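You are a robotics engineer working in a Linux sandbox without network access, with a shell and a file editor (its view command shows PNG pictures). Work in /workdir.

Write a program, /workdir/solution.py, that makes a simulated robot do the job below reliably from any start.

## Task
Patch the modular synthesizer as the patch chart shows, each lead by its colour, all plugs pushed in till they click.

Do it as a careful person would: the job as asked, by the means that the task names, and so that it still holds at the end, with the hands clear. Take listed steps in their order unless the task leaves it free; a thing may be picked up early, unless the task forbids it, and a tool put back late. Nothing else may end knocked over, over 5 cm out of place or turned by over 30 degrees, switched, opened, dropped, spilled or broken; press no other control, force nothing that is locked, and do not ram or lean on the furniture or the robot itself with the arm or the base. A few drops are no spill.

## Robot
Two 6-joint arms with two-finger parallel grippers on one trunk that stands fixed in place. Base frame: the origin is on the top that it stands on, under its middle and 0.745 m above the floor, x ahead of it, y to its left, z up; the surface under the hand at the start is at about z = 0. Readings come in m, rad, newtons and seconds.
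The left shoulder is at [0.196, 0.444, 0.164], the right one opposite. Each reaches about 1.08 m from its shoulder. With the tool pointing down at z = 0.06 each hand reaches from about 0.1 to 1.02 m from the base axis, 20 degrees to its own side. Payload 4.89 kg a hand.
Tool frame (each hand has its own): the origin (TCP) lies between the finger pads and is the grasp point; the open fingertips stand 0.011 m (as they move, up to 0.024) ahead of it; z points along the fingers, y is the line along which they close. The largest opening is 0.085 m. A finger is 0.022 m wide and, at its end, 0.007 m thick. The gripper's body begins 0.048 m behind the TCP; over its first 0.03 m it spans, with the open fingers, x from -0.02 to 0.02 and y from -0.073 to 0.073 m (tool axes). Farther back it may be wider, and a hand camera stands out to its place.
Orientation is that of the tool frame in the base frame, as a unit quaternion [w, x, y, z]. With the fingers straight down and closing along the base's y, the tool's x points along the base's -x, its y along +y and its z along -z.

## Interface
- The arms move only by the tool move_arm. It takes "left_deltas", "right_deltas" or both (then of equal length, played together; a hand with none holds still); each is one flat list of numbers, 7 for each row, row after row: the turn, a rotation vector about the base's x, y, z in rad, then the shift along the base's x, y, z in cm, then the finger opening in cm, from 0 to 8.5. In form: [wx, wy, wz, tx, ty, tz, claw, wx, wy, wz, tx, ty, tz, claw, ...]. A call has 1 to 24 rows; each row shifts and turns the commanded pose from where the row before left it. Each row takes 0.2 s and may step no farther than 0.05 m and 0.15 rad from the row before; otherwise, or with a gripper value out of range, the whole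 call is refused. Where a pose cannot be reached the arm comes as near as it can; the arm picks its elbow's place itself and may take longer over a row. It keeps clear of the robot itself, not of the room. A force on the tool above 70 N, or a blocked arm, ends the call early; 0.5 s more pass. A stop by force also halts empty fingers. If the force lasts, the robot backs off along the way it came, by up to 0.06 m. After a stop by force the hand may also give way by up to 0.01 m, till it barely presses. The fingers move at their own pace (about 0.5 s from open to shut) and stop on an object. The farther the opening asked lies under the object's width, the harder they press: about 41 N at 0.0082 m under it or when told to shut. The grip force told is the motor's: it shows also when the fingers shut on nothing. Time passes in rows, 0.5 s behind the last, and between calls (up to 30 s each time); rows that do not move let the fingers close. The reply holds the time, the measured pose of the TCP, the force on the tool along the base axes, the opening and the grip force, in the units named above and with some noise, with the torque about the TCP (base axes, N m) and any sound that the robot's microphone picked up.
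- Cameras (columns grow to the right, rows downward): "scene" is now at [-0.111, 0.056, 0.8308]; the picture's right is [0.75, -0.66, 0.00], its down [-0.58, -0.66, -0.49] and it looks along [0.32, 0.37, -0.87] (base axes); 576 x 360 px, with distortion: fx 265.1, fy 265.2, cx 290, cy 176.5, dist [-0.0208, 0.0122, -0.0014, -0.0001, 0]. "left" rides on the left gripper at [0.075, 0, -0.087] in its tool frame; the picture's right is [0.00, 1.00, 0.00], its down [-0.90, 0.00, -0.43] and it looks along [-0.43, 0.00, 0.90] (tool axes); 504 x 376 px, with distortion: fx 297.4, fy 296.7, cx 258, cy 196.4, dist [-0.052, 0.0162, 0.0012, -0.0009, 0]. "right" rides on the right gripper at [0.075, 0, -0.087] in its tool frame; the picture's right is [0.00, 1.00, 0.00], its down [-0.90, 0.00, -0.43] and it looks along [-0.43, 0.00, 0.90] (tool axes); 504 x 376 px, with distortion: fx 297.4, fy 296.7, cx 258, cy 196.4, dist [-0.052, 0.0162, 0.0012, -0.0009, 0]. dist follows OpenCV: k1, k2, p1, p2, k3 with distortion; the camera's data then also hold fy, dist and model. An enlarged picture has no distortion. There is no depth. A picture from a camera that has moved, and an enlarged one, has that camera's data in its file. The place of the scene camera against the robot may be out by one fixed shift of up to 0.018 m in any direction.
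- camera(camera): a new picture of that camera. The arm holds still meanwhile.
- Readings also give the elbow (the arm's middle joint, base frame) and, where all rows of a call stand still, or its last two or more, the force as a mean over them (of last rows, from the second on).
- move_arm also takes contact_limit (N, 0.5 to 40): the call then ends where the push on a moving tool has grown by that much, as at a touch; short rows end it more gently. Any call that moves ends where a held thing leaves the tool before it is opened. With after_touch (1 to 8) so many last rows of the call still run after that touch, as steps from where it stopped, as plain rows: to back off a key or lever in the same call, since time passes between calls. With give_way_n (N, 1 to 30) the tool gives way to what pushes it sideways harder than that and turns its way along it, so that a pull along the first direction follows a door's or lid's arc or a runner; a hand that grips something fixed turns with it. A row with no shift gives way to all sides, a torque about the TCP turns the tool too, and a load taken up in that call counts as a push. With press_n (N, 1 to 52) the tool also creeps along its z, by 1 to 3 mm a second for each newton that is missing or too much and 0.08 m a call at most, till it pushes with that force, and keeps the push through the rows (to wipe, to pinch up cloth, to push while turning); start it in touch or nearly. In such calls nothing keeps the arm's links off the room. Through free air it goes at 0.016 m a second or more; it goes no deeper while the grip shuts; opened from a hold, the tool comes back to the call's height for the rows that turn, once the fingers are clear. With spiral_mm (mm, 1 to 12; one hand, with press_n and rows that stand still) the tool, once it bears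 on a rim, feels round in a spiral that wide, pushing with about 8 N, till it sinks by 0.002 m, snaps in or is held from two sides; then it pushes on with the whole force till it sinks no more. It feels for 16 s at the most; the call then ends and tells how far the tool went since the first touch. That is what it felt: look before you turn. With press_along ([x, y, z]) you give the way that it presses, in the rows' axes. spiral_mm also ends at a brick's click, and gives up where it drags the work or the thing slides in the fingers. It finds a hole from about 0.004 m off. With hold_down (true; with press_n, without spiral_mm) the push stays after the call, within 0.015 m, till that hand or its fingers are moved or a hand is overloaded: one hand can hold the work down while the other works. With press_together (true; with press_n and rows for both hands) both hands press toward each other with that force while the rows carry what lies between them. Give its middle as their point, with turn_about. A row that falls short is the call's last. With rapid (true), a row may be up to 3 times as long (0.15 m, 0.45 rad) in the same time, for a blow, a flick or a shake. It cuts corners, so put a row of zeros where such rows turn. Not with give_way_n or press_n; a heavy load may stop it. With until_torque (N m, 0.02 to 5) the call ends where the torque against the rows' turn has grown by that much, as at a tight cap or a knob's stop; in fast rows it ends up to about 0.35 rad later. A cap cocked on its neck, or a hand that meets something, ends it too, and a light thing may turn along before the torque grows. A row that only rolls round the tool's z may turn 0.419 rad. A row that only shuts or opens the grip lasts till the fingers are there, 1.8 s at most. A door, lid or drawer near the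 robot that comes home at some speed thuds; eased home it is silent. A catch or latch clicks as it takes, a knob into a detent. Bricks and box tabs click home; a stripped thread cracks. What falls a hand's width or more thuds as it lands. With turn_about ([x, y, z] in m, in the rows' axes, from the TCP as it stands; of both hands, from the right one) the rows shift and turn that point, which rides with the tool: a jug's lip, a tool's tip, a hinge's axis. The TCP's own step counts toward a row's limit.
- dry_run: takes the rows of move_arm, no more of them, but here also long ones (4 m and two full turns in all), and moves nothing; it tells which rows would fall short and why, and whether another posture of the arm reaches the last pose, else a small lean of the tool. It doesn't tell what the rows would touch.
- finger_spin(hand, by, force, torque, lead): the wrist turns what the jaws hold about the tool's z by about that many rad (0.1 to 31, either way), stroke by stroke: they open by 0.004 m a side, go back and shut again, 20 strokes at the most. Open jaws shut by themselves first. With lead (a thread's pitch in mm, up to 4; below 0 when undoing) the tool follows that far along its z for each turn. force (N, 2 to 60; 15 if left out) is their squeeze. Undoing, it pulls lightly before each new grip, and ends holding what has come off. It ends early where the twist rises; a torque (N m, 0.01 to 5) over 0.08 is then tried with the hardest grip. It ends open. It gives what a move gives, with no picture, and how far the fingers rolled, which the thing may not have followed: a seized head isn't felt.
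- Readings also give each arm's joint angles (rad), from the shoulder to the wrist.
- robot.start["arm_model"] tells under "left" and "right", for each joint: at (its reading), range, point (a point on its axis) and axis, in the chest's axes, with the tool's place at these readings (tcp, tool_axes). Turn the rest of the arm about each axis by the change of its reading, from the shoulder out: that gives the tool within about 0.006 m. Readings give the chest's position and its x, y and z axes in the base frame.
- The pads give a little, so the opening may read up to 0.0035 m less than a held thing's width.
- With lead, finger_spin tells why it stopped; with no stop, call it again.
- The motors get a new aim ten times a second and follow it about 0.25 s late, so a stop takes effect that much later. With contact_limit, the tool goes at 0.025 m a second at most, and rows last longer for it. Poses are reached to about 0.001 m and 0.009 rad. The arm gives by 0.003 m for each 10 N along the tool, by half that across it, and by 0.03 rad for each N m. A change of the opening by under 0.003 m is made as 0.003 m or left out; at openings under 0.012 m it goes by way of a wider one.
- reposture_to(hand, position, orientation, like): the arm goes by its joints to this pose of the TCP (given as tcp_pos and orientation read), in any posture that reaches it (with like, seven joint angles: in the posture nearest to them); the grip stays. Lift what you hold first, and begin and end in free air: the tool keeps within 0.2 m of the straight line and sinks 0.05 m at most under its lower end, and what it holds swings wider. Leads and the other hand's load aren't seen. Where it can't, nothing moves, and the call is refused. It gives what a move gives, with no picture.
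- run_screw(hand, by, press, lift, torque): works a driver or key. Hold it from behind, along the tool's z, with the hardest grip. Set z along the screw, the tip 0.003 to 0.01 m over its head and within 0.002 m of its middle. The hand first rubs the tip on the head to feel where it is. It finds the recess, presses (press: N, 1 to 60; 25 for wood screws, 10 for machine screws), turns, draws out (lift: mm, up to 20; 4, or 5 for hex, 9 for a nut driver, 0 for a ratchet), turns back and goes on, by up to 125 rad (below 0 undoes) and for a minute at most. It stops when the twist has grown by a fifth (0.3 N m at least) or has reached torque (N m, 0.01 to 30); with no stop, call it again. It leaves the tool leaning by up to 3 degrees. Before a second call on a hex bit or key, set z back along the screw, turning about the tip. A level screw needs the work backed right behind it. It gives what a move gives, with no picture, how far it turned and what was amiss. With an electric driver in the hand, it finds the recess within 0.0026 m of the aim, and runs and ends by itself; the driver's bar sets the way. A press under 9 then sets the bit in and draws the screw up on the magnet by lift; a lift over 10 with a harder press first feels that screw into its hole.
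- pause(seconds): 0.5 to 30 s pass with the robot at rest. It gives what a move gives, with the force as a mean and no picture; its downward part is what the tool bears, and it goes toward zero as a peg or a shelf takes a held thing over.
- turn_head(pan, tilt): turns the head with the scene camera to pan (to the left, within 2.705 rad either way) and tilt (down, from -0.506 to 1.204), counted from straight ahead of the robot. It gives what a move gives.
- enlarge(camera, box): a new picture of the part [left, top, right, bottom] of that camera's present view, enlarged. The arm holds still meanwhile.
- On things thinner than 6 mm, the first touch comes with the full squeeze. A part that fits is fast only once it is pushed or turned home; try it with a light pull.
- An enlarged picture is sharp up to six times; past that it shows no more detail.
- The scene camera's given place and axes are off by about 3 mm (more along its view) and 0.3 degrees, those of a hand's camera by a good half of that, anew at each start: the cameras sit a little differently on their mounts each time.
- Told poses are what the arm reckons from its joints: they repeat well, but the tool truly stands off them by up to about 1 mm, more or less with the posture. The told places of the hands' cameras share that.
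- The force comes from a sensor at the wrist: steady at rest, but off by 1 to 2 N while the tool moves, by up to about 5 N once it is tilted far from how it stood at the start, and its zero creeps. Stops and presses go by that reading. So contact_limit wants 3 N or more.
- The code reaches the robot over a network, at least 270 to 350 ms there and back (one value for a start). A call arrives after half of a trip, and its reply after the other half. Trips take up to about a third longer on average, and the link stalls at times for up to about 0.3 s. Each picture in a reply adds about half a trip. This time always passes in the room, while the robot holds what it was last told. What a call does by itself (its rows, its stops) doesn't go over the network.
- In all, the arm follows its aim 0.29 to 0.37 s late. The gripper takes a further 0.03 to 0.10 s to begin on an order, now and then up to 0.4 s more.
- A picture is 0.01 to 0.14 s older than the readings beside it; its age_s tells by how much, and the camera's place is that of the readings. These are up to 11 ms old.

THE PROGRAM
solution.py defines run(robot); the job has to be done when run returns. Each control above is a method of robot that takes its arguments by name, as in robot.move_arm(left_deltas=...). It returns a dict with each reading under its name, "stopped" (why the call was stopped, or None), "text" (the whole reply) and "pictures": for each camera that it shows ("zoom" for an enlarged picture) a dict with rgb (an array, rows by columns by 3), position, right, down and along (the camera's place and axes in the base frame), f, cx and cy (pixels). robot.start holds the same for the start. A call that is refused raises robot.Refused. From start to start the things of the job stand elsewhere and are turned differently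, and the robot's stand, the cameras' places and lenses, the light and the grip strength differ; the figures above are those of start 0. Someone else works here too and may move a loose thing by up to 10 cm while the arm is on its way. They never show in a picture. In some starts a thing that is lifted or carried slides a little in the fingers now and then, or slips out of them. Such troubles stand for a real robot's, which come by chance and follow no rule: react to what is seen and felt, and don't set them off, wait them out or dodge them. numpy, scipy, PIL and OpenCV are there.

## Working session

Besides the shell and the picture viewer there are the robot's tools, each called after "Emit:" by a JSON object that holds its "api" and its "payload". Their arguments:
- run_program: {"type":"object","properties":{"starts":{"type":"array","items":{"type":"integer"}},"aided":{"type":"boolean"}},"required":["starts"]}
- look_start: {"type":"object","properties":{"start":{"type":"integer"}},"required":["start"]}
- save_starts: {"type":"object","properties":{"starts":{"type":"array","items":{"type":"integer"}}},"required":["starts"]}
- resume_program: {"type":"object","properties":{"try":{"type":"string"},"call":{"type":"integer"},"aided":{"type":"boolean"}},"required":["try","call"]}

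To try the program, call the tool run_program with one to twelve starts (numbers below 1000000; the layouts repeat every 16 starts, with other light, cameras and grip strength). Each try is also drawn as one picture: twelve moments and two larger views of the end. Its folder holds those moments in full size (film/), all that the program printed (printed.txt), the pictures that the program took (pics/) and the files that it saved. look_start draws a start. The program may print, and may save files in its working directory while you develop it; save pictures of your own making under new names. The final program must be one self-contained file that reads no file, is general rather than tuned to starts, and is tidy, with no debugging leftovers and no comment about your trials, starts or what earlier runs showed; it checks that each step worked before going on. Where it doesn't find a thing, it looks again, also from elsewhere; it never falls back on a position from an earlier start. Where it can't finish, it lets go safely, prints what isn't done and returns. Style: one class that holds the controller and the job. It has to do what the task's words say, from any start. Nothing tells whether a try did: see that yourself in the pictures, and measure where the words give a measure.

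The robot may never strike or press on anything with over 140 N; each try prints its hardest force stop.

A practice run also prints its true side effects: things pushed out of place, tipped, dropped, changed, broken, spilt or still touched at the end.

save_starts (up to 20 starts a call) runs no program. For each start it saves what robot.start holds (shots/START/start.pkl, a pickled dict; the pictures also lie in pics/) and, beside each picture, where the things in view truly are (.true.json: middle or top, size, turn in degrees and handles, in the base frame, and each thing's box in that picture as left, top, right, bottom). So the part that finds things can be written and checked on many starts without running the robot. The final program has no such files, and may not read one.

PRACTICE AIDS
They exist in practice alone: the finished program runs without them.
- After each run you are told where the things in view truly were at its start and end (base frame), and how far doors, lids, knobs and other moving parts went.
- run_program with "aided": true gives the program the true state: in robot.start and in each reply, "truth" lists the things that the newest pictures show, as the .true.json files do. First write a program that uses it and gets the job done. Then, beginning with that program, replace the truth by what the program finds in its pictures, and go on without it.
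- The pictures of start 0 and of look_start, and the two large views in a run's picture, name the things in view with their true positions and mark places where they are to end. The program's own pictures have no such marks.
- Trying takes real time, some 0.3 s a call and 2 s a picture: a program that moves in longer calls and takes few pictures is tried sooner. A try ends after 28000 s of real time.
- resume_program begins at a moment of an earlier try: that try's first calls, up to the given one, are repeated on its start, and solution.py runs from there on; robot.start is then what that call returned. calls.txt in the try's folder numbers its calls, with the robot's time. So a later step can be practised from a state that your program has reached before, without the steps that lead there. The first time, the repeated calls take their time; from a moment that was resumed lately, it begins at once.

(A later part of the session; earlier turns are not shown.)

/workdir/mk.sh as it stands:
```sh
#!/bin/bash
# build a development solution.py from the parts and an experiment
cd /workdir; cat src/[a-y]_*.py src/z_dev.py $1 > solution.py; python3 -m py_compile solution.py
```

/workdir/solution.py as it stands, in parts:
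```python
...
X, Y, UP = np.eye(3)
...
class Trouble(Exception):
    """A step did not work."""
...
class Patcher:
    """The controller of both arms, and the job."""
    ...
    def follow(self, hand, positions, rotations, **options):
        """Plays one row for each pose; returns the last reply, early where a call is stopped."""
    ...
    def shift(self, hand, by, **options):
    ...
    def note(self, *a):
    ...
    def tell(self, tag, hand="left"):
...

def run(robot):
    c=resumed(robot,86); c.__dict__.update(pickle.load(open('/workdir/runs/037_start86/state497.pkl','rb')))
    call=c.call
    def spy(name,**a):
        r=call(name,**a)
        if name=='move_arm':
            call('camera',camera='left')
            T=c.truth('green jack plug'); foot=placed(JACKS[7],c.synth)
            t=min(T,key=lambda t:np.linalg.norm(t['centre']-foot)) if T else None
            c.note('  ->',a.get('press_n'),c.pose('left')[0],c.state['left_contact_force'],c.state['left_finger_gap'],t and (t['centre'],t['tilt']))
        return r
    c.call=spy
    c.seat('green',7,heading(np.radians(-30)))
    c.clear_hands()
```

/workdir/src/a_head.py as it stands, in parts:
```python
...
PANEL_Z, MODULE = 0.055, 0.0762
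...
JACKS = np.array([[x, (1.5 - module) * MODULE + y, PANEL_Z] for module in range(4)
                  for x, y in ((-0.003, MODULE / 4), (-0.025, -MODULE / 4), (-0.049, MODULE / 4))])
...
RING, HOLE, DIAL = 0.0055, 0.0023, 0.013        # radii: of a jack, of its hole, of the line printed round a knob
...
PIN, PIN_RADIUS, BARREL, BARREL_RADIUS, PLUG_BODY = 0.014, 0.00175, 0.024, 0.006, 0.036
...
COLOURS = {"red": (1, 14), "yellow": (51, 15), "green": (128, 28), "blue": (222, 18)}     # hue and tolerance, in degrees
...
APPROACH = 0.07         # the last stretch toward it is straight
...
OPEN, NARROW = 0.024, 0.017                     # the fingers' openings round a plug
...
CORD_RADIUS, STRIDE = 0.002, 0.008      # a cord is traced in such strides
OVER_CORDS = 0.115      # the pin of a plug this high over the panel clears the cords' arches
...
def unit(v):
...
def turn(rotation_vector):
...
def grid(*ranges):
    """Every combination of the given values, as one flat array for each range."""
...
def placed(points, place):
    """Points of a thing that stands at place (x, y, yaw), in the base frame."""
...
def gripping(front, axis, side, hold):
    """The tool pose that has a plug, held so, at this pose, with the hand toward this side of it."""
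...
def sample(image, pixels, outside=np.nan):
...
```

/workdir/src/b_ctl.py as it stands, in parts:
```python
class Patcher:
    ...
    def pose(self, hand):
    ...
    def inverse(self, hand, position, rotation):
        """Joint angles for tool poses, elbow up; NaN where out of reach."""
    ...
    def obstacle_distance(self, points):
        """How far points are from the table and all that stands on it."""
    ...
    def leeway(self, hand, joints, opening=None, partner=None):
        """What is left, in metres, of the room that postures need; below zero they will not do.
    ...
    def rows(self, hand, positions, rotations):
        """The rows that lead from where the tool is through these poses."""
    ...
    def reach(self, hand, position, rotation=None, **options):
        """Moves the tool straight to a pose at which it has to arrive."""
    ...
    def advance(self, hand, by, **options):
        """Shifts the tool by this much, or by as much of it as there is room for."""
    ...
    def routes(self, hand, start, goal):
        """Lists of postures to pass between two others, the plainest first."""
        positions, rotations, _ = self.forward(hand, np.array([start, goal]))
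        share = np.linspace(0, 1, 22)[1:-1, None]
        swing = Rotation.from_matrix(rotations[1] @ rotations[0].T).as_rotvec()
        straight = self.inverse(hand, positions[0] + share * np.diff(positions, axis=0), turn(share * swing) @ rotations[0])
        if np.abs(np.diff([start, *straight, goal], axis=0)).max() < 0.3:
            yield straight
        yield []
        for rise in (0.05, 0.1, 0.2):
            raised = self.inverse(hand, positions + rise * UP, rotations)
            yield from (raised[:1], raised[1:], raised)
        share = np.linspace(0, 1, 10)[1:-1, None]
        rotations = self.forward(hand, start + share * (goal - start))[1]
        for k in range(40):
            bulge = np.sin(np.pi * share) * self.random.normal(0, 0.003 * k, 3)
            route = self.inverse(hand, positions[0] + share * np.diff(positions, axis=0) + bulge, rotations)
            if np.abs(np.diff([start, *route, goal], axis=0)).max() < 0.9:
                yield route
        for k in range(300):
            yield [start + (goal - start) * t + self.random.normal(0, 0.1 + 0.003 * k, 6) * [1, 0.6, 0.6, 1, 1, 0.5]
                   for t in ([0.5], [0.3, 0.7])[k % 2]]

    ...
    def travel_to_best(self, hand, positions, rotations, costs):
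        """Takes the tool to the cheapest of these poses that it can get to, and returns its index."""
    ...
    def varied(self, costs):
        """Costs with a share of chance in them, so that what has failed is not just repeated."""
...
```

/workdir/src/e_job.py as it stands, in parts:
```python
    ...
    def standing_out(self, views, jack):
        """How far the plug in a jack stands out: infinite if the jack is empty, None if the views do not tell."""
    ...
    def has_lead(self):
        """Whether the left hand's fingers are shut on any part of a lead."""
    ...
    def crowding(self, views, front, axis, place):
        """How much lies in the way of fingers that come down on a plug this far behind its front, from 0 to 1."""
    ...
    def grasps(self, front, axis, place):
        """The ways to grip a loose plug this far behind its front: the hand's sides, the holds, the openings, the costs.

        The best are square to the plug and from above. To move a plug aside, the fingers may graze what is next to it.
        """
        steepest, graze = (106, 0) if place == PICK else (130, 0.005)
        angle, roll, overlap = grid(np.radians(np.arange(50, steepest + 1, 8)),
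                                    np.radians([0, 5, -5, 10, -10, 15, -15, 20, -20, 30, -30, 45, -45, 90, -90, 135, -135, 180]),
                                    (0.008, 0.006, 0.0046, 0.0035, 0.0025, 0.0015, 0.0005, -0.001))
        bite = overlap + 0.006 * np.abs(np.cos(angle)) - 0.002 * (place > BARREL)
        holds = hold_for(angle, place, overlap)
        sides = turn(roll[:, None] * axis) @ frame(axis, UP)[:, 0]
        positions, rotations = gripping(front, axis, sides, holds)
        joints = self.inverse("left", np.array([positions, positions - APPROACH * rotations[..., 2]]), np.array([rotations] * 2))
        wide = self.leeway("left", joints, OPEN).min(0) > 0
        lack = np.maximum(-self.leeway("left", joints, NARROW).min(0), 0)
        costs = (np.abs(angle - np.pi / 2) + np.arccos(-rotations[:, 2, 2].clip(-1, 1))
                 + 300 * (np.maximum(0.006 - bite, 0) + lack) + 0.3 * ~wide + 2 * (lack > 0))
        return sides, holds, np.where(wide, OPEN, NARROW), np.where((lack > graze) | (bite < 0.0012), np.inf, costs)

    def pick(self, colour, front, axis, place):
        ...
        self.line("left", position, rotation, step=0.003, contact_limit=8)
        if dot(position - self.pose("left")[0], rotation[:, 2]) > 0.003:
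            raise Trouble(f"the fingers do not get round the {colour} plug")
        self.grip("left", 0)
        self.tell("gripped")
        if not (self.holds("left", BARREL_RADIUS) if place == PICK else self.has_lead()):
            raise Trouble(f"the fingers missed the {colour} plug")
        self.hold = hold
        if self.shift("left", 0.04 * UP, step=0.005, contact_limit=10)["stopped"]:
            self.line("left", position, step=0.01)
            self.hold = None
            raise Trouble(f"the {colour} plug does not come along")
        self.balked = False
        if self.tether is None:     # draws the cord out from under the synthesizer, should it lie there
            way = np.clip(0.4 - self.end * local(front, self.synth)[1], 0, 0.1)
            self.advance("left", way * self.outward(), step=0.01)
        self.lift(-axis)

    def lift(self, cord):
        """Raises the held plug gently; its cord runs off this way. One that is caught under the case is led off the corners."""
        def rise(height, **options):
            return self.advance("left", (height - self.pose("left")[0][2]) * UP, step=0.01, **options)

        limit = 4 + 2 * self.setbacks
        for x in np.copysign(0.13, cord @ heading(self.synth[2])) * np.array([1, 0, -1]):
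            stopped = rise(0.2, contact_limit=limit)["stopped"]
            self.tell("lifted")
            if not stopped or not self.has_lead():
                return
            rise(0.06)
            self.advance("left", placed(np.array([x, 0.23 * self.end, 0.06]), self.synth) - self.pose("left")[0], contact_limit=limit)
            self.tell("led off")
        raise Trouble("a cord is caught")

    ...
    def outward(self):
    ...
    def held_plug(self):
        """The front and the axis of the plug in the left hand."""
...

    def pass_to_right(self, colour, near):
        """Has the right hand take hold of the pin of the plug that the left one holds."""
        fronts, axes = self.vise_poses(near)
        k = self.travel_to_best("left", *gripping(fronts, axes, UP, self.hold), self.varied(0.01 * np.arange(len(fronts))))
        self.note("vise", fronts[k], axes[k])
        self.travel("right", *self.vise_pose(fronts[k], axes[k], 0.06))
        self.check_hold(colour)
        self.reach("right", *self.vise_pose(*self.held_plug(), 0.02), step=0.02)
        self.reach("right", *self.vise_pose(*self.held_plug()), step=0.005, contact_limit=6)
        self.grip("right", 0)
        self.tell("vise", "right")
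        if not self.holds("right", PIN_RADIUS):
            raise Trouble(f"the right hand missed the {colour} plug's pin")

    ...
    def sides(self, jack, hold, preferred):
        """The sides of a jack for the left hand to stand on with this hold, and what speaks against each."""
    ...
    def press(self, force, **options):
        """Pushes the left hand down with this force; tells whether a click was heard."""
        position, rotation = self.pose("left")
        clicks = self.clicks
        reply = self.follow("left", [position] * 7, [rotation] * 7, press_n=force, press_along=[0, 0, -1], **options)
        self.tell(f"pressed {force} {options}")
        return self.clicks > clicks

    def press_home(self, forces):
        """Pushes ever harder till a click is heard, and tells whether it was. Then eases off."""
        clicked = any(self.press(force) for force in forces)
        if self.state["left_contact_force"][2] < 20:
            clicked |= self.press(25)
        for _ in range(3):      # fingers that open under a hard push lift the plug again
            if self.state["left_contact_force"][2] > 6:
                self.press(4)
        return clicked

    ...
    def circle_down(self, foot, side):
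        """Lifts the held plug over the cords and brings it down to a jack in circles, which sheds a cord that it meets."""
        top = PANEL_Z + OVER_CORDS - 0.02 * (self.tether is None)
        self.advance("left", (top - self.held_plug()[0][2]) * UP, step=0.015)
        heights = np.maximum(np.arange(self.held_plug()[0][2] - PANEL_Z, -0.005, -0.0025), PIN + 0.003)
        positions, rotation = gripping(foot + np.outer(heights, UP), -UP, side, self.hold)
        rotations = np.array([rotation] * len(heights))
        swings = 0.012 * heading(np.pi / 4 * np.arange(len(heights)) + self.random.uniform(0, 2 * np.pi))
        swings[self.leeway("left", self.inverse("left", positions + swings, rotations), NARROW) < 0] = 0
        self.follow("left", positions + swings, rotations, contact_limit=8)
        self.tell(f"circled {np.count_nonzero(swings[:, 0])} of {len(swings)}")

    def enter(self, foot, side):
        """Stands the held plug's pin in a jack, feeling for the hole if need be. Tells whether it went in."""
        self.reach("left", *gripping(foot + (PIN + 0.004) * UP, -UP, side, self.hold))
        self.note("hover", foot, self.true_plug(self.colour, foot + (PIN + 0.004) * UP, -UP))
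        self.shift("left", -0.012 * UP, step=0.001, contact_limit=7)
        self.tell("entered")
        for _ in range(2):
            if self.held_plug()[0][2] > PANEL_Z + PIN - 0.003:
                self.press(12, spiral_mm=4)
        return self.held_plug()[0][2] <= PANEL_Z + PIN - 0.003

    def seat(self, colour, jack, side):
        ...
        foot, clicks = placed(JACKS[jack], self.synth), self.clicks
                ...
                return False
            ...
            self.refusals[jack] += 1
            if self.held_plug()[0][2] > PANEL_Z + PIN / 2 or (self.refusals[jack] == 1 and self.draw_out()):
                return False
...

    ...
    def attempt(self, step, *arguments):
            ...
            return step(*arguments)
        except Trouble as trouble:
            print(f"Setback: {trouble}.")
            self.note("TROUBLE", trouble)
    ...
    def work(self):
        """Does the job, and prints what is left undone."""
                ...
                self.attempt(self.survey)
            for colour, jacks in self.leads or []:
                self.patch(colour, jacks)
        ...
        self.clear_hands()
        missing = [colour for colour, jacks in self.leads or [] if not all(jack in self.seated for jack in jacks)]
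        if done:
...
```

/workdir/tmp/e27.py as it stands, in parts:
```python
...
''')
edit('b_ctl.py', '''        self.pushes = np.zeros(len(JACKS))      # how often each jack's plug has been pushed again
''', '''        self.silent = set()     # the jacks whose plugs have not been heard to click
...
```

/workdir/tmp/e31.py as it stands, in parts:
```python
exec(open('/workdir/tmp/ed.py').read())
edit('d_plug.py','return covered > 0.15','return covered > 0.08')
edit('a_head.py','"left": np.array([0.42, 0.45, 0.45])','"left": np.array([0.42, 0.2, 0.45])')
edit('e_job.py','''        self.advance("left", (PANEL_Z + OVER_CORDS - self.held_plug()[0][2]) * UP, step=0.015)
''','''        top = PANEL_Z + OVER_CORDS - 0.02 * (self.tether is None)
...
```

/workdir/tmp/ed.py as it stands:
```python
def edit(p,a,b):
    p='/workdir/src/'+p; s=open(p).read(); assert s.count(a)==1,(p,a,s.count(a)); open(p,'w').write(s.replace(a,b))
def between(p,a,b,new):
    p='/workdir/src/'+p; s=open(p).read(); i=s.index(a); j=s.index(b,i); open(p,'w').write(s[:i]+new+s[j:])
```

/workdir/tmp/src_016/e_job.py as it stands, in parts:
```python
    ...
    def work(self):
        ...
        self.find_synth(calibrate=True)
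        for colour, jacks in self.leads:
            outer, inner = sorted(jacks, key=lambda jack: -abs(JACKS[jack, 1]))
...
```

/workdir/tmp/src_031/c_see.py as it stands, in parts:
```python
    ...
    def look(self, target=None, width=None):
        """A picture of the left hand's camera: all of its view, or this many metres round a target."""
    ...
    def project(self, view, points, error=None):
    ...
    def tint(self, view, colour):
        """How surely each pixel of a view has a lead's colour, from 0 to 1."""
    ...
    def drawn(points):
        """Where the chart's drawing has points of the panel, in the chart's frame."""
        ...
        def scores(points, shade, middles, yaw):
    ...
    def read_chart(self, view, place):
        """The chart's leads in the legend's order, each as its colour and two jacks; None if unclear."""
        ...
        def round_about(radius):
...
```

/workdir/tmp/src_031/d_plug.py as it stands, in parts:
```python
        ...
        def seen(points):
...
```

Emit:
{"api": "resume_program", "payload": {"try": "037_start86", "call": 497, "aided": true}}

```text
start 86: the program ran to its end; ended at 905 s after 26 calls; force stops 0; side effects: none; picture: runs/039_start86/film.png
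truly, at the start (base frame, m): red synthesizer lead middle [0.091, 0.71, 0.003]; red jack plug middle [0.112, 0.804, 0.006], turned 153.0 degrees; red jack plug middle [0.158, 0.78, 0.006], turned -28.0 degrees; yellow synthesizer lead middle [0.346, 0.701, 0.003]; yellow jack plug middle [0.315, 0.793, 0.006], turned -177.0 degrees; yellow jack plug middle [0.367, 0.796, 0.006], turned -176.0 degrees; blue synthesizer lead middle [0.1, 0.186, 0.003]; blue jack plug middle [0.129, 0.093, 0.006], turned -147.0 degrees; blue jack plug middle [0.172, 0.121, 0.006], turned -147.0 degrees; green synthesizer lead middle [0.343, 0.194, 0.003]; green jack plug middle [0.277, 0.123, 0.006], turned -28.0 degrees; green jack plug middle [0.324, 0.1, 0.006], turned 154.0 degrees; longest diffuser block middle [0.315, -0.075, 0.048], turned -90.0 degrees; medium diffuser block middle [0.39, -0.15, 0.026], turned -90.0 degrees; patch chart middle [0.512, 0.398, 0.133], turned -88.0 degrees; long diffuser block middle [0.24, -0.075, 0.037], turned -90.0 degrees
truly, at the end (base frame, m): red synthesizer lead middle [0.208, 0.54, 0.078]; red jack plug middle [0.246, 0.524, 0.066], turned -127.0 degrees; red jack plug middle [0.227, 0.598, 0.066], turned -170.0 degrees; yellow synthesizer lead middle [0.208, 0.482, 0.104]; yellow jack plug middle [0.266, 0.451, 0.066], turned 56.0 degrees; blue synthesizer lead middle [0.221, 0.423, 0.097]; blue jack plug middle [0.285, 0.377, 0.066], turned 3.0 degrees; green synthesizer lead middle [0.241, 0.409, 0.11]; green jack plug middle [0.255, 0.408, 0.066], turned -86.0 degrees; green jack plug middle [0.273, 0.335, 0.066], turned -33.0 degrees; long diffuser block middle [0.39, -0.225, 0.037], turned -90.0 degrees; patch chart middle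 [0.512, 0.398, 0.133], turned -88.0 degrees; medium diffuser block middle [0.39, -0.15, 0.026], turned -90.0 degrees; longest diffuser block middle [0.315, -0.075, 0.048], turned -90.0 degrees; medium diffuser block middle [0.315, -0.225, 0.026], turned -90.0 degrees; medium diffuser block middle [0.315, -0.15, 0.026], turned -90.0 degrees
```

```bash
cd /workdir && cut -c1-190 runs/039_start86/log.txt; python3 - <<'E'
import glob,re,numpy as np
H=[]
for f in glob.glob('/workdir/runs/02[2-9]*/log.txt'):
    for l in open(f):
        m=re.search(r"inspected (\d+) .*'true-est', \[([^\]]*)\], 'tilt', (\d+)",l)
        if m:
            v=list(map(float,m.group(2).split(',')))
            if np.hypot(*v[:2])<4: H.append(v[2])
print(len(H),np.unique(np.round(H,1),return_counts=True))
E
```

```text
[872]   -> None [0.2606 0.4044 0.1065] [0.4, -1.0, 2.6] 0.0119 ([0.255, 0.407, 0.083], 1)
[872] hover [0.2542 0.4083 0.055 ] ('true-est', [0.8, -1.3, -1.0], 'tilt', 1, 0)
[875]   -> None [0.2607 0.4047 0.1026] [0.4, -0.5, 2.0] 0.0119 ([0.255, 0.408, 0.079], 1)
[875] entered [0.2607 0.4047 0.1026] F [0.4, -0.5, 2.0] T [-0.05, -0.03, -0.02] gap 0.0119 41.6 ['taken']
[879]   -> 12 [0.2609 0.4053 0.0942] [0.4, 0.0, 2.4] 0.0119 ([0.255, 0.408, 0.071], 2)
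[879] pressed 12 {'spiral_mm': 4} [0.2609 0.4053 0.0942] F [0.4, 0.0, 2.4] T [-0.11, -0.07, 0.0] gap 0.0119 42.1 ['taken']
[879] cord at 0 0.0053
[882]   -> 20 [0.2611 0.4051 0.0924] [-3.7, -0.8, 18.2] 0.0119 ([0.255, 0.408, 0.069], 2)
[882] pressed 20 {} [0.2611 0.4051 0.0924] F [-3.7, -0.8, 18.2] T [-0.06, 0.21, 0.03] gap 0.0119 42.6 ['taken']
[885]   -> 30 [0.2613 0.405  0.0888] [-6.1, -1.2, 28.3] 0.0119 ([0.255, 0.408, 0.066], 2)
[885] pressed 30 {} [0.2613 0.405  0.0888] F [-6.1, -1.2, 28.3] T [-0.05, 0.21, -0.01] gap 0.0119 41.6 ['taken']
[888]   -> 4 [0.261  0.4051 0.0887] [-0.6, 0.0, 5.6] 0.0119 ([0.255, 0.408, 0.066], 2)
[888] pressed 4 {} [0.261  0.4051 0.0887] F [-0.6, 0.0, 5.6] T [-0.1, -0.04, 0.0] gap 0.0119 41.6 ['taken']
[890]   -> None [0.2612 0.4051 0.0882] [1.1, 0.1, 3.7] 0.0245 ([0.255, 0.408, 0.066], 1)
[892]   -> None [0.2912 0.3884 0.1597] [0.0, -0.6, 1.3] 0.0245 ([0.255, 0.408, 0.066], 1)
[894]   -> None [0.2911 0.3884 0.2411] [0.5, -0.6, 1.0] 0.0245 ([0.255, 0.408, 0.066], 1)
[896]   -> None [0.2912 0.3884 0.2408] [0.4, -0.3, 0.8] 0.0245 ([0.255, 0.408, 0.066], 1)
[898]   -> None [0.3138 0.3755 0.2943] [0.5, -0.4, 1.0] 0.0245 ([0.255, 0.408, 0.066], 1)
[905]   -> None [0.4198 0.2001 0.4499] [-0.3, 0.4, -0.7] 0.0245 ([0.255, 0.408, 0.066], 1)
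384 (array([0., 1., 4.]), array([377,   3,   4]))
```

```bash
cd /workdir && python3 - <<'E'
exec(open('tmp/ed.py').read())
between('e_job.py','''        """Pushes ever harder till a click is heard, and tells whether it was. Then eases off."""''','''        for _ in range(3):      # fingers''','''        """Pushes ever harder till a click is heard, then a little harder still, and eases off. Tells whether it clicked."""
        clicked = any(self.press(force) for force in forces)
        clicked |= self.press(min(max(self.state["left_contact_force"][2] + 6, 25), 52))
''')
edit('e_job.py','''            if not stopped or not self.has_lead():
                return
''','''            if not self.has_lead():
                raise Trouble("the lead has slipped from the fingers")
            if not stopped:
                return
''')
edit('e_job.py','''        if self.shift("left", 0.04 * UP, step=0.005, contact_limit=10)["stopped"]:
''','''        if self.shift("left", 0.04 * UP, step=0.005, contact_limit=10)["stopped"] and self.has_lead():
''')
edit('e_job.py','        reply = self.follow("left", [position] * 7','        self.follow("left", [position] * 7')
edit('e_job.py','''        except Trouble as trouble:
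''','''        except (Trouble, ValueError) as trouble:    # a fit with nothing to go on raises the latter
''')
E
cat > final.py <<'E'
"""Builds the final solution.py from src, without the development lines."""
import glob, re
text = "".join(open(f).read() for f in sorted(glob.glob("/workdir/src/[a-y]_*.py")))
lines = [l for l in text.splitlines() if not re.match(r"\s*self\.(note|tell|keep|save|cap)\(", l)]
text = "\n".join(lines).rstrip() + "\n\n\ndef run(robot):\n    Patcher(robot).work()\n"
text = re.sub(r"        came = (not any.*)\n        return came\n", r"        return \1\n", text)
open("/workdir/solution.py", "w").write(text)
compile(text, "solution.py", "exec")
E
python3 final.py; wc solution.py; awk 'length>120{print FILENAME":"FNR": "$0}' src/[a-y]_*.py | grep -v "self.note(" | wc -l;  awk 'length>120{print substr(FILENAME,5,1)":"FNR":"$0}' src/[a-y]_*.py | grep -v "self.note("
```

```text
 1483 10113 84650 solution.py
34
a:53:COLOURS = {"red": (1, 14), "yellow": (51, 15), "green": (128, 28), "blue": (222, 18)}     # hue and tolerance, in degrees
b:257:        straight = self.inverse(hand, positions[0] + share * np.diff(positions, axis=0), turn(share * swing) @ rotations[0])
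c:135:        if (dots.sum(1) != 2).any() or dots.sum(0).max() > 1 or len(set(order)) < len(COLOURS) or rows.max(0).min() < 0.4:
c:157:                    scores = sum(np.abs(contrast((round_about(r - band) - round_about(r + band)) / 40)) for r in (RING, HOLE))
d:43:        fall = np.nan_to_num(np.linalg.norm([sample(c, lines - step) - sample(c, lines + step) for c in channels], axis=0))
d:120:        return [plug for k, plug in enumerate(found) if all(np.linalg.norm(middles[k] - m) > 0.024 for m in middles[:k])]
d:123:        """Follows a plug's cord through the views, as far as two of them show it: points a STRIDE apart from the sleeve on."""
d:133:            totals = scores[k] + np.minimum(seen(points), 0.68).mean(0) - 0.2 * dot(bends, bends) - (self.obstacle_distance(points) < 0)
d:154:        """Whether a cord runs between the held plug and its jack. One that is merely in the line of sight looks too thick."""
d:157:        swing, height = grid(np.radians(np.arange(-70, 71, 5)), np.linspace(0.002, self.held_plug()[0][2] - PANEL_Z - 0.002, 3))
e:17:                self.leads = self.read_chart(self.look(placed(self.drawn(np.array([[-0.06, 0.01]])), place)[0], 0.42), place)
e:53:                dots = [sample(cv2.dilate(self.tint(view, colour), np.ones((21, 21))), self.project(view, dot[None]), 0)[0]
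e:157:                    heights.update({jack: height for jack in jacks if (height := self.standing_out(views, jack)) is not None})
e:171:        back, aside = grid(place + np.linspace(-0.011, 0.011, 9), np.outer([1, -1], [0.0095, 0.0125, 0.0155, 0.0185]).ravel())
e:177:        """The ways to grip a loose plug this far behind its front: the hand's sides, the holds, the openings, the costs.
e:183:                                    np.radians([0, 5, -5, 10, -10, 15, -15, 20, -20, 30, -30, 45, -45, 90, -90, 135, -135, 180]),
e:189:        joints = self.inverse("left", np.array([positions, positions - APPROACH * rotations[..., 2]]), np.array([rotations] * 2))
e:234:        """Raises the held plug gently; its cord runs off this way. One that is caught under the case is led off the corners."""
e:247:            self.advance("left", placed(np.array([x, 0.23 * self.end, 0.06]), self.synth) - self.pose("left")[0], contact_limit=limit)
e:267:        costs = np.array([4 * self.crowding(views, *grip) + 5 * abs(grip[2] - 0.03) + 0.5 * self.grasps(*grip)[-1].min() for grip in grips])
e:281:        """Finds a loose plug of a colour and picks it up by its barrel; moves counts how often it was laid aside for that."""
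e:306:        k, height, azimuth, slope = grid(costs.argsort(), (0.02, 0.04, 0.07, 0.11), np.radians(np.arange(0, 360, 40)), (0, 0.4, 0.9))
e:311:        costs = costs[k] + 10 * height + 0.3 * slope - 0.5 * axes @ self.outward() + 0.2 * np.abs(joints - self.joints(hand)).max(1)
e:324:        x, y, z, azimuth, elevation = grid(np.arange(0.2, 0.47, 0.02), np.arange(0.02, 0.69, 0.03), np.arange(0.18, 0.31, 0.03),
e:327:        costs = np.linalg.norm(fronts - near, axis=1) + 0.03 * np.abs(azimuth + np.pi / 2) + 0.05 * np.abs(elevation - 0.15)
e:338:                batch = batch[np.minimum(self.leeway("left", left, OPEN, right), self.leeway("right", right, OPEN, left)) > 0.008]
e:357:        k = self.travel_to_best("left", *gripping(fronts, axes, UP, self.hold), self.varied(0.01 * np.arange(len(fronts))))
e:421:        """Lets the other plug of the held lead down in the clear, with the hand turned much as it will be at the jack."""
e:443:        """Pushes ever harder till a click is heard, then a little harder still, and eases off. Tells whether it clicked."""
e:460:        came = not any(self.shift("left", 0.009 * UP, step=step, contact_limit=5)["stopped"] for step in (0.0005, 0.002))
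e:465:        """Lifts the held plug over the cords and brings it down to a jack in circles, which sheds a cord that it meets."""
e:488:        """Puts the held plug in the jack below it, with no cord caught under it, and lets go. False if it is still held."""
e:531:        self.reach("left", *gripping(placed(JACKS[jack] + (PIN + 0.012) * UP, place), -UP, sides[k], self.hold), step=0.015)
e:560:        near = placed(np.array([0.02, 0.27 * self.end, 0.22]), self.synth) if self.tether is None else self.tether + 0.1 * UP
```

```bash
cd /workdir && python3 - <<'E'
exec(open('tmp/ed.py').read())
A,B,C,D,E_='a_head.py','b_ctl.py','c_see.py','d_plug.py','e_job.py'
edit(A,'COLOURS = {"red": (1, 14), "yellow": (51, 15), "green": (128, 28), "blue": (222, 18)}     # hue and tolerance, in degrees',
 'COLOURS = {"red": (1, 14), "yellow": (51, 15), "green": (128, 28), "blue": (222, 18)}   # hue and tolerance, degrees')
edit(B,'''        straight = self.inverse(hand, positions[0] + share * np.diff(positions, axis=0), turn(share * swing) @ rotations[0])
''','''        way = positions[1] - positions[0]
        straight = self.inverse(hand, positions[0] + share * way, turn(share * swing) @ rotations[0])
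''')
edit(B,'positions[0] + share * np.diff(positions, axis=0) + bulge','positions[0] + share * way + bulge')
edit(C,'''        if (dots.sum(1) != 2).any() or dots.sum(0).max() > 1 or len(set(order)) < len(COLOURS) or rows.max(0).min() < 0.4:
            return None
''','''        if (dots.sum(1) != 2).any() or dots.sum(0).max() > 1:
            return None
        if len(set(order)) < len(COLOURS) or rows.max(0).min() < 0.4:
            return None
''')
edit(C,'''round_about(r + band)) / 40)) for r in (RING, HOLE))''','''round_about(r + band)) / 40))
                                 for r in (RING, HOLE))''')
edit(D,'''        fall = np.nan_to_num(np.linalg.norm([sample(c, lines - step) - sample(c, lines + step) for c in channels], axis=0))
''','''        changes = [sample(channel, lines - step) - sample(channel, lines + step) for channel in channels]
        fall = np.nan_to_num(np.linalg.norm(changes, axis=0))
''')
edit(D,'''        return [plug for k, plug in enumerate(found) if all(''','''        return [plug for k, plug in enumerate(found)
                if all(''')
edit(D,'''"""Follows a plug's cord through the views, as far as two of them show it: points a STRIDE apart from the sleeve on."""''',
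 '''"""Points of a plug's cord, a STRIDE apart from the sleeve on, as far as two of the views show it."""''')
edit(D,'''            totals = scores[k] + np.minimum(seen(points), 0.68).mean(0) - 0.2 * dot(bends, bends) - (self.obstacle_distance(points) < 0)
''','''            buried = self.obstacle_distance(points) < 0
            totals = scores[k] + np.minimum(seen(points), 0.68).mean(0) - 0.2 * dot(bends, bends) - buried
''')
edit(D,'''"""Whether a cord runs between the held plug and its jack. One that is merely in the line of sight looks too thick."""''',
 '''"""Whether a cord runs between the held plug and its jack. One that merely hides the gap looks too thick."""''')
edit(D,'''        swing, height = grid(np.radians(np.arange(-70, 71, 5)), np.linspace(0.002, self.held_plug()[0][2] - PANEL_Z - 0.002, 3))
''','''        swing, height = grid(np.radians(np.arange(-70, 71, 5)), np.linspace(0.002, self.plug_height() - 0.002, 3))
''')
edit(E_,'''                self.leads = self.read_chart(self.look(placed(self.drawn(np.array([[-0.06, 0.01]])), place)[0], 0.42), place)
''','''                middle = placed(self.drawn(np.array([[-0.06, 0.01]])), place)[0]
                self.leads = self.read_chart(self.look(middle, 0.42), place) or []
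''')
edit(E_,'for colour, jacks in self.leads or []:','for colour, jacks in self.leads:')
edit(E_,'for colour, jacks in self.leads or [] if','for colour, jacks in self.leads if')
edit(E_,'''                dots = [sample(cv2.dilate(self.tint(view, colour), np.ones((21, 21))), self.project(view, dot[None]), 0)[0]
                        for (colour, _), dot in zip(self.leads, legend)]
                chart_stands = np.median(dots) > 0.5
                self.note("legend", np.array(dots))
''','''                swatches = [sample(cv2.dilate(self.tint(view, colour), np.ones((21, 21))), pixel[None], 0)[0]
                            for (colour, _), pixel in zip(self.leads, self.project(view, legend))]
                chart_stands = np.median(swatches) > 0.5
                self.note("legend", np.array(swatches))
''')
edit(E_,'''                    heights.update({jack: height for jack in jacks if (height := self.standing_out(views, jack)) is not None})
''','''                    heights.update({jack: height for jack in jacks
                                    if (height := self.standing_out(views, jack)) is not None})
''')
edit(E_,'''        back, aside = grid(place + np.linspace(-0.011, 0.011, 9), np.outer([1, -1], [0.0095, 0.0125, 0.0155, 0.0185]).ravel())
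        points = front - np.outer(back, axis) + np.outer(aside, unit(np.cross(UP, axis)))
''','''        back, side, aside = grid(place + np.linspace(-0.011, 0.011, 9), (1, -1), np.linspace(0.0095, 0.0185, 4))
        points = front - np.outer(back, axis) + np.outer(side * aside, unit(np.cross(UP, axis)))
''')
edit(E_,'''"""The ways to grip a loose plug this far behind its front: the hand's sides, the holds, the openings, the costs.

        The best are square to the plug and from above. To move a plug aside, the fingers may graze what is next to it.''',
'''"""The ways to grip a loose plug this far behind its front: sides, holds, openings and costs.

        The best are square to the plug and from above. To move a plug aside, the fingers may graze what is next to it.''')
edit(E_,'''        angle, roll, overlap = grid(np.radians(np.arange(50, steepest + 1, 8)),
                                    np.radians([0, 5, -5, 10, -10, 15, -15, 20, -20, 30, -30, 45, -45, 90, -90, 135, -135, 180]),
''','''        rolls = np.radians([0, 5, -5, 10, -10, 15, -15, 20, -20, 30, -30, 45, -45, 90, -90, 135, -135, 180])
        angle, roll, overlap = grid(np.radians(np.arange(50, steepest + 1, 8)), rolls,
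''')
edit(E_,'''        joints = self.inverse("left", np.array([positions, positions - APPROACH * rotations[..., 2]]), np.array([rotations] * 2))
''','''        above = positions - APPROACH * rotations[..., 2]
        joints = self.inverse("left", np.array([positions, above]), np.array([rotations] * 2))
''')
edit(E_,'''"""Raises the held plug gently; its cord runs off this way. One that is caught under the case is led off the corners."""''',
'''"""Gently raises the held plug, whose cord runs off this way. If that catches, leads it off the case's corners."""'''.replace("Gently raises the held plug, whose cord runs off this way. If that catches, leads it off the case's corners.","Gently raises the held plug, whose cord runs off this way; leads a caught cord off the case's corners."))
edit(E_,'''            self.advance("left", placed(np.array([x, 0.23 * self.end, 0.06]), self.synth) - self.pose("left")[0], contact_limit=limit)
''','''            beyond = placed(np.array([x, 0.23 * self.end, 0.06]), self.synth)
            self.advance("left", beyond - self.pose("left")[0], contact_limit=limit)
''')
edit(E_,'''        costs = np.array([4 * self.crowding(views, *grip) + 5 * abs(grip[2] - 0.03) + 0.5 * self.grasps(*grip)[-1].min() for grip in grips])
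''','''        costs = np.array([4 * self.crowding(views, *grip) + 5 * abs(grip[2] - 0.03) + 0.5 * self.grasps(*grip)[-1].min()
                          for grip in grips])
''')
edit(E_,'''"""Finds a loose plug of a colour and picks it up by its barrel; moves counts how often it was laid aside for that."""''',
'''"""Finds a loose plug of a colour and picks it up by its barrel; moves counts how often it was laid aside."""''')
edit(E_,'''(0.02, 0.04, 0.07, 0.11), np.radians(np.arange(0, 360, 40)), (0, 0.4, 0.9))''','''(0.02, 0.04, 0.07, 0.11),
                                         np.radians(np.arange(0, 360, 40)), (0, 0.4, 0.9))''')
edit(E_,'''        costs = costs[k] + 10 * height + 0.3 * slope - 0.5 * axes @ self.outward() + 0.2 * np.abs(joints - self.joints(hand)).max(1)
''','''        costs = (costs[k] + 10 * height + 0.3 * slope - 0.5 * axes @ self.outward()
                 + 0.2 * np.abs(joints - self.joints(hand)).max(1))
''')
edit(E_,'''np.arange(0.02, 0.69, 0.03), np.arange(0.18, 0.31, 0.03),
''','''np.arange(0.02, 0.69, 0.03),
                                           np.arange(0.18, 0.31, 0.03),
''')
edit(E_,'''        costs = np.linalg.norm(fronts - near, axis=1) + 0.03 * np.abs(azimuth + np.pi / 2) + 0.05 * np.abs(elevation - 0.15)
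''','''        costs = (np.linalg.norm(fronts - near, axis=1)
                 + 0.03 * np.abs(azimuth + np.pi / 2) + 0.05 * np.abs(elevation - 0.15))
''')
edit(E_,'''                batch = batch[np.minimum(self.leeway("left", left, OPEN, right), self.leeway("right", right, OPEN, left)) > 0.008]
''','''                room = np.minimum(self.leeway("left", left, OPEN, right), self.leeway("right", right, OPEN, left))
                batch = batch[room > 0.008]
''')
edit(E_,'''        k = self.travel_to_best("left", *gripping(fronts, axes, UP, self.hold), self.varied(0.01 * np.arange(len(fronts))))
''','''        costs = self.varied(0.01 * np.arange(len(fronts)))
        k = self.travel_to_best("left", *gripping(fronts, axes, UP, self.hold), costs)
''')
edit(E_,'''"""Lets the other plug of the held lead down in the clear, with the hand turned much as it will be at the jack."""''',
'''"""Lets the held lead's other plug down in the clear, the hand turned much as it will be at the jack."""''')
edit(E_,'''"""Pushes ever harder till a click is heard, then a little harder still, and eases off. Tells whether it clicked."""''',
'''"""Pushes ever harder till it clicks, then a little harder still, and eases off. Tells whether it clicked."""''')
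edit(E_,'''        came = not any(self.shift("left", 0.009 * UP, step=step, contact_limit=5)["stopped"] for step in (0.0005, 0.002))
        self.tell(f"drawn out {came}")
        return came
''','''        pulls = (self.shift("left", 0.009 * UP, step=step, contact_limit=5) for step in (0.0005, 0.002))
        self.tell("drawing out")
        return not any(pull["stopped"] for pull in pulls)
''')
edit(E_,'''"""Lifts the held plug over the cords and brings it down to a jack in circles, which sheds a cord that it meets."""''',
'''"""Lifts the held plug over the cords and brings it down to a jack in circles, to shed a cord that it meets."""''')
edit(E_,'''"""Puts the held plug in the jack below it, with no cord caught under it, and lets go. False if it is still held."""''',
'''"""Puts the held plug in the jack below it, with no cord under it, and lets go. False if it is still held."""''')
edit(E_,'''        self.reach("left", *gripping(placed(JACKS[jack] + (PIN + 0.012) * UP, place), -UP, sides[k], self.hold), step=0.015)
''','''        hover = placed(JACKS[jack] + (PIN + 0.012) * UP, place)
        self.reach("left", *gripping(hover, -UP, sides[k], self.hold), step=0.015)
''')
edit(E_,'''        near = placed(np.array([0.02, 0.27 * self.end, 0.22]), self.synth) if self.tether is None else self.tether + 0.1 * UP
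''','''        beyond = placed(np.array([0.02, 0.27 * self.end, 0.22]), self.synth)
        near = beyond if self.tether is None else self.tether + 0.1 * UP
''')
# height of the held plug over the panel
edit(E_,'''    def pass_to_right(self''','''    def plug_height(self):
        """How high the front of the plug in the left hand is over the panel."""
        return self.held_plug()[0][2] - PANEL_Z

    def pass_to_right(self''')
edit(E_,'''        top = PANEL_Z + OVER_CORDS - 0.02 * (self.tether is None)
        self.advance("left", (top - self.held_plug()[0][2]) * UP, step=0.015)
        heights = np.maximum(np.arange(self.held_plug()[0][2] - PANEL_Z, -0.005, -0.0025), PIN + 0.003)
''','''        top = OVER_CORDS - 0.02 * (self.tether is None)
        self.advance("left", (top - self.plug_height()) * UP, step=0.015)
        heights = np.maximum(np.arange(self.plug_height(), -0.005, -0.0025), PIN + 0.003)
''')
edit(E_,'if self.held_plug()[0][2] > PANEL_Z + PIN - 0.003:','if self.plug_height() > PIN - 0.003:')
edit(E_,'return self.held_plug()[0][2] <= PANEL_Z + PIN - 0.003','return self.plug_height() <= PIN - 0.003')
edit(E_,'if self.held_plug()[0][2] > PANEL_Z + PIN / 2 or','if self.plug_height() > PIN / 2 or')
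E
sed -i '/^text = re.sub(r"        came/d' final.py; python3 final.py; awk 'length>120{print FNR":"$0}' solution.py; cat > tmp/lint.py <<'E'
import ast,sys,builtins,re
src=open('/workdir/solution.py').read(); t=ast.parse(src)
top=set(dir(builtins))
for n in t.body:
    if isinstance(n,(ast.FunctionDef,ast.ClassDef)): top.add(n.name)
    elif isinstance(n,(ast.Import,ast.ImportFrom)): top|={(a.asname or a.name) for a in n.names}
    elif isinstance(n,ast.Assign): top|={x.id for x in ast.walk(n) if isinstance(x,ast.Name) and isinstance(x.ctx,ast.Store)}
loads={x.id for x in ast.walk(t) if isinstance(x,ast.Name) and isinstance(x.ctx,ast.Load)}
print('unused top',sorted(top-set(dir(builtins))-loads))
fs=[n for n in t.body if isinstance(n,ast.FunctionDef)]; meth=set()
for c in t.body:
    if isinstance(c,ast.ClassDef): m=[n for n in c.body if isinstance(n,ast.FunctionDef)]; fs+=m; meth|={n.name for n in m}
for f in fs:
    st={x.id for x in ast.walk(f) if isinstance(x,ast.Name) and isinstance(x.ctx,ast.Store)}|{x.arg for x in ast.walk(f) if isinstance(x,ast.arg)}|{x.name for x in ast.walk(f) if isinstance(x,(ast.FunctionDef,ast.ExceptHandler)) and x is not f and x.name}
    ld={x.id for x in ast.walk(f) if isinstance(x,ast.Name) and isinstance(x.ctx,ast.Load)}
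    if st-ld-{'_','self'}: print(f.name,'unused',st-ld-{'_','self'})
    if ld-st-top: print(f.name,'undefined',ld-st-top)
    if st&(top-set(dir(builtins))): print(f.name,'shadows',st&(top-set(dir(builtins))))
A=[x for x in ast.walk(t) if isinstance(x,ast.Attribute) and isinstance(x.value,ast.Name) and x.value.id=='self']
S={x.attr for x in A if isinstance(x.ctx,ast.Store)}; L={x.attr for x in A if isinstance(x.ctx,ast.Load)}
print('attrs unused',(S|meth)-L,'undefined',L-S-meth)
E
python3 tmp/lint.py; grep -n -i "truth\|note(\|tell(\|trial\|start [0-9]\|open(" solution.py
```

```text
unused top ['COLUMN', 'ELBOW', 'WRIST_2', 'run']
frame shadows {'x', 'z'}
pose shadows {'x', 'y', 'z'}
inverse shadows {'x', 'z'}
forward shadows {'x', 'z'}
gripper_spheres shadows {'y', 'z'}
routes shadows {'k'}
travel_to_best shadows {'k'}
look shadows {'x', 'y'}
read_chart shadows {'k'}
spot_plugs shadows {'k', 'row'}
trace_cord shadows {'k'}
find_synth shadows {'y'}
loose_plugs shadows {'x', 'y'}
pick shadows {'k'}
lift shadows {'x'}
move_aside shadows {'k'}
clearings shadows {'x', 'y'}
put_down shadows {'k'}
vise_poses shadows {'x', 'y', 'z'}
pass_to_right shadows {'k'}
lay_out shadows {'k'}
insert shadows {'k'}
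push_again shadows {'k'}
attrs unused {'work', '__init__'} undefined set()
```

```bash
cd /workdir && wc solution.py && python3 final.py && wc solution.py && python3 -c "import ast;ast.parse(open('solution.py').read())" && ls runs | tail -5
```

```text
 1508 10142 85161 solution.py
 1508 10142 85161 solution.py
037_start91
037_start95
037_start96
037_start99
039_start86
```

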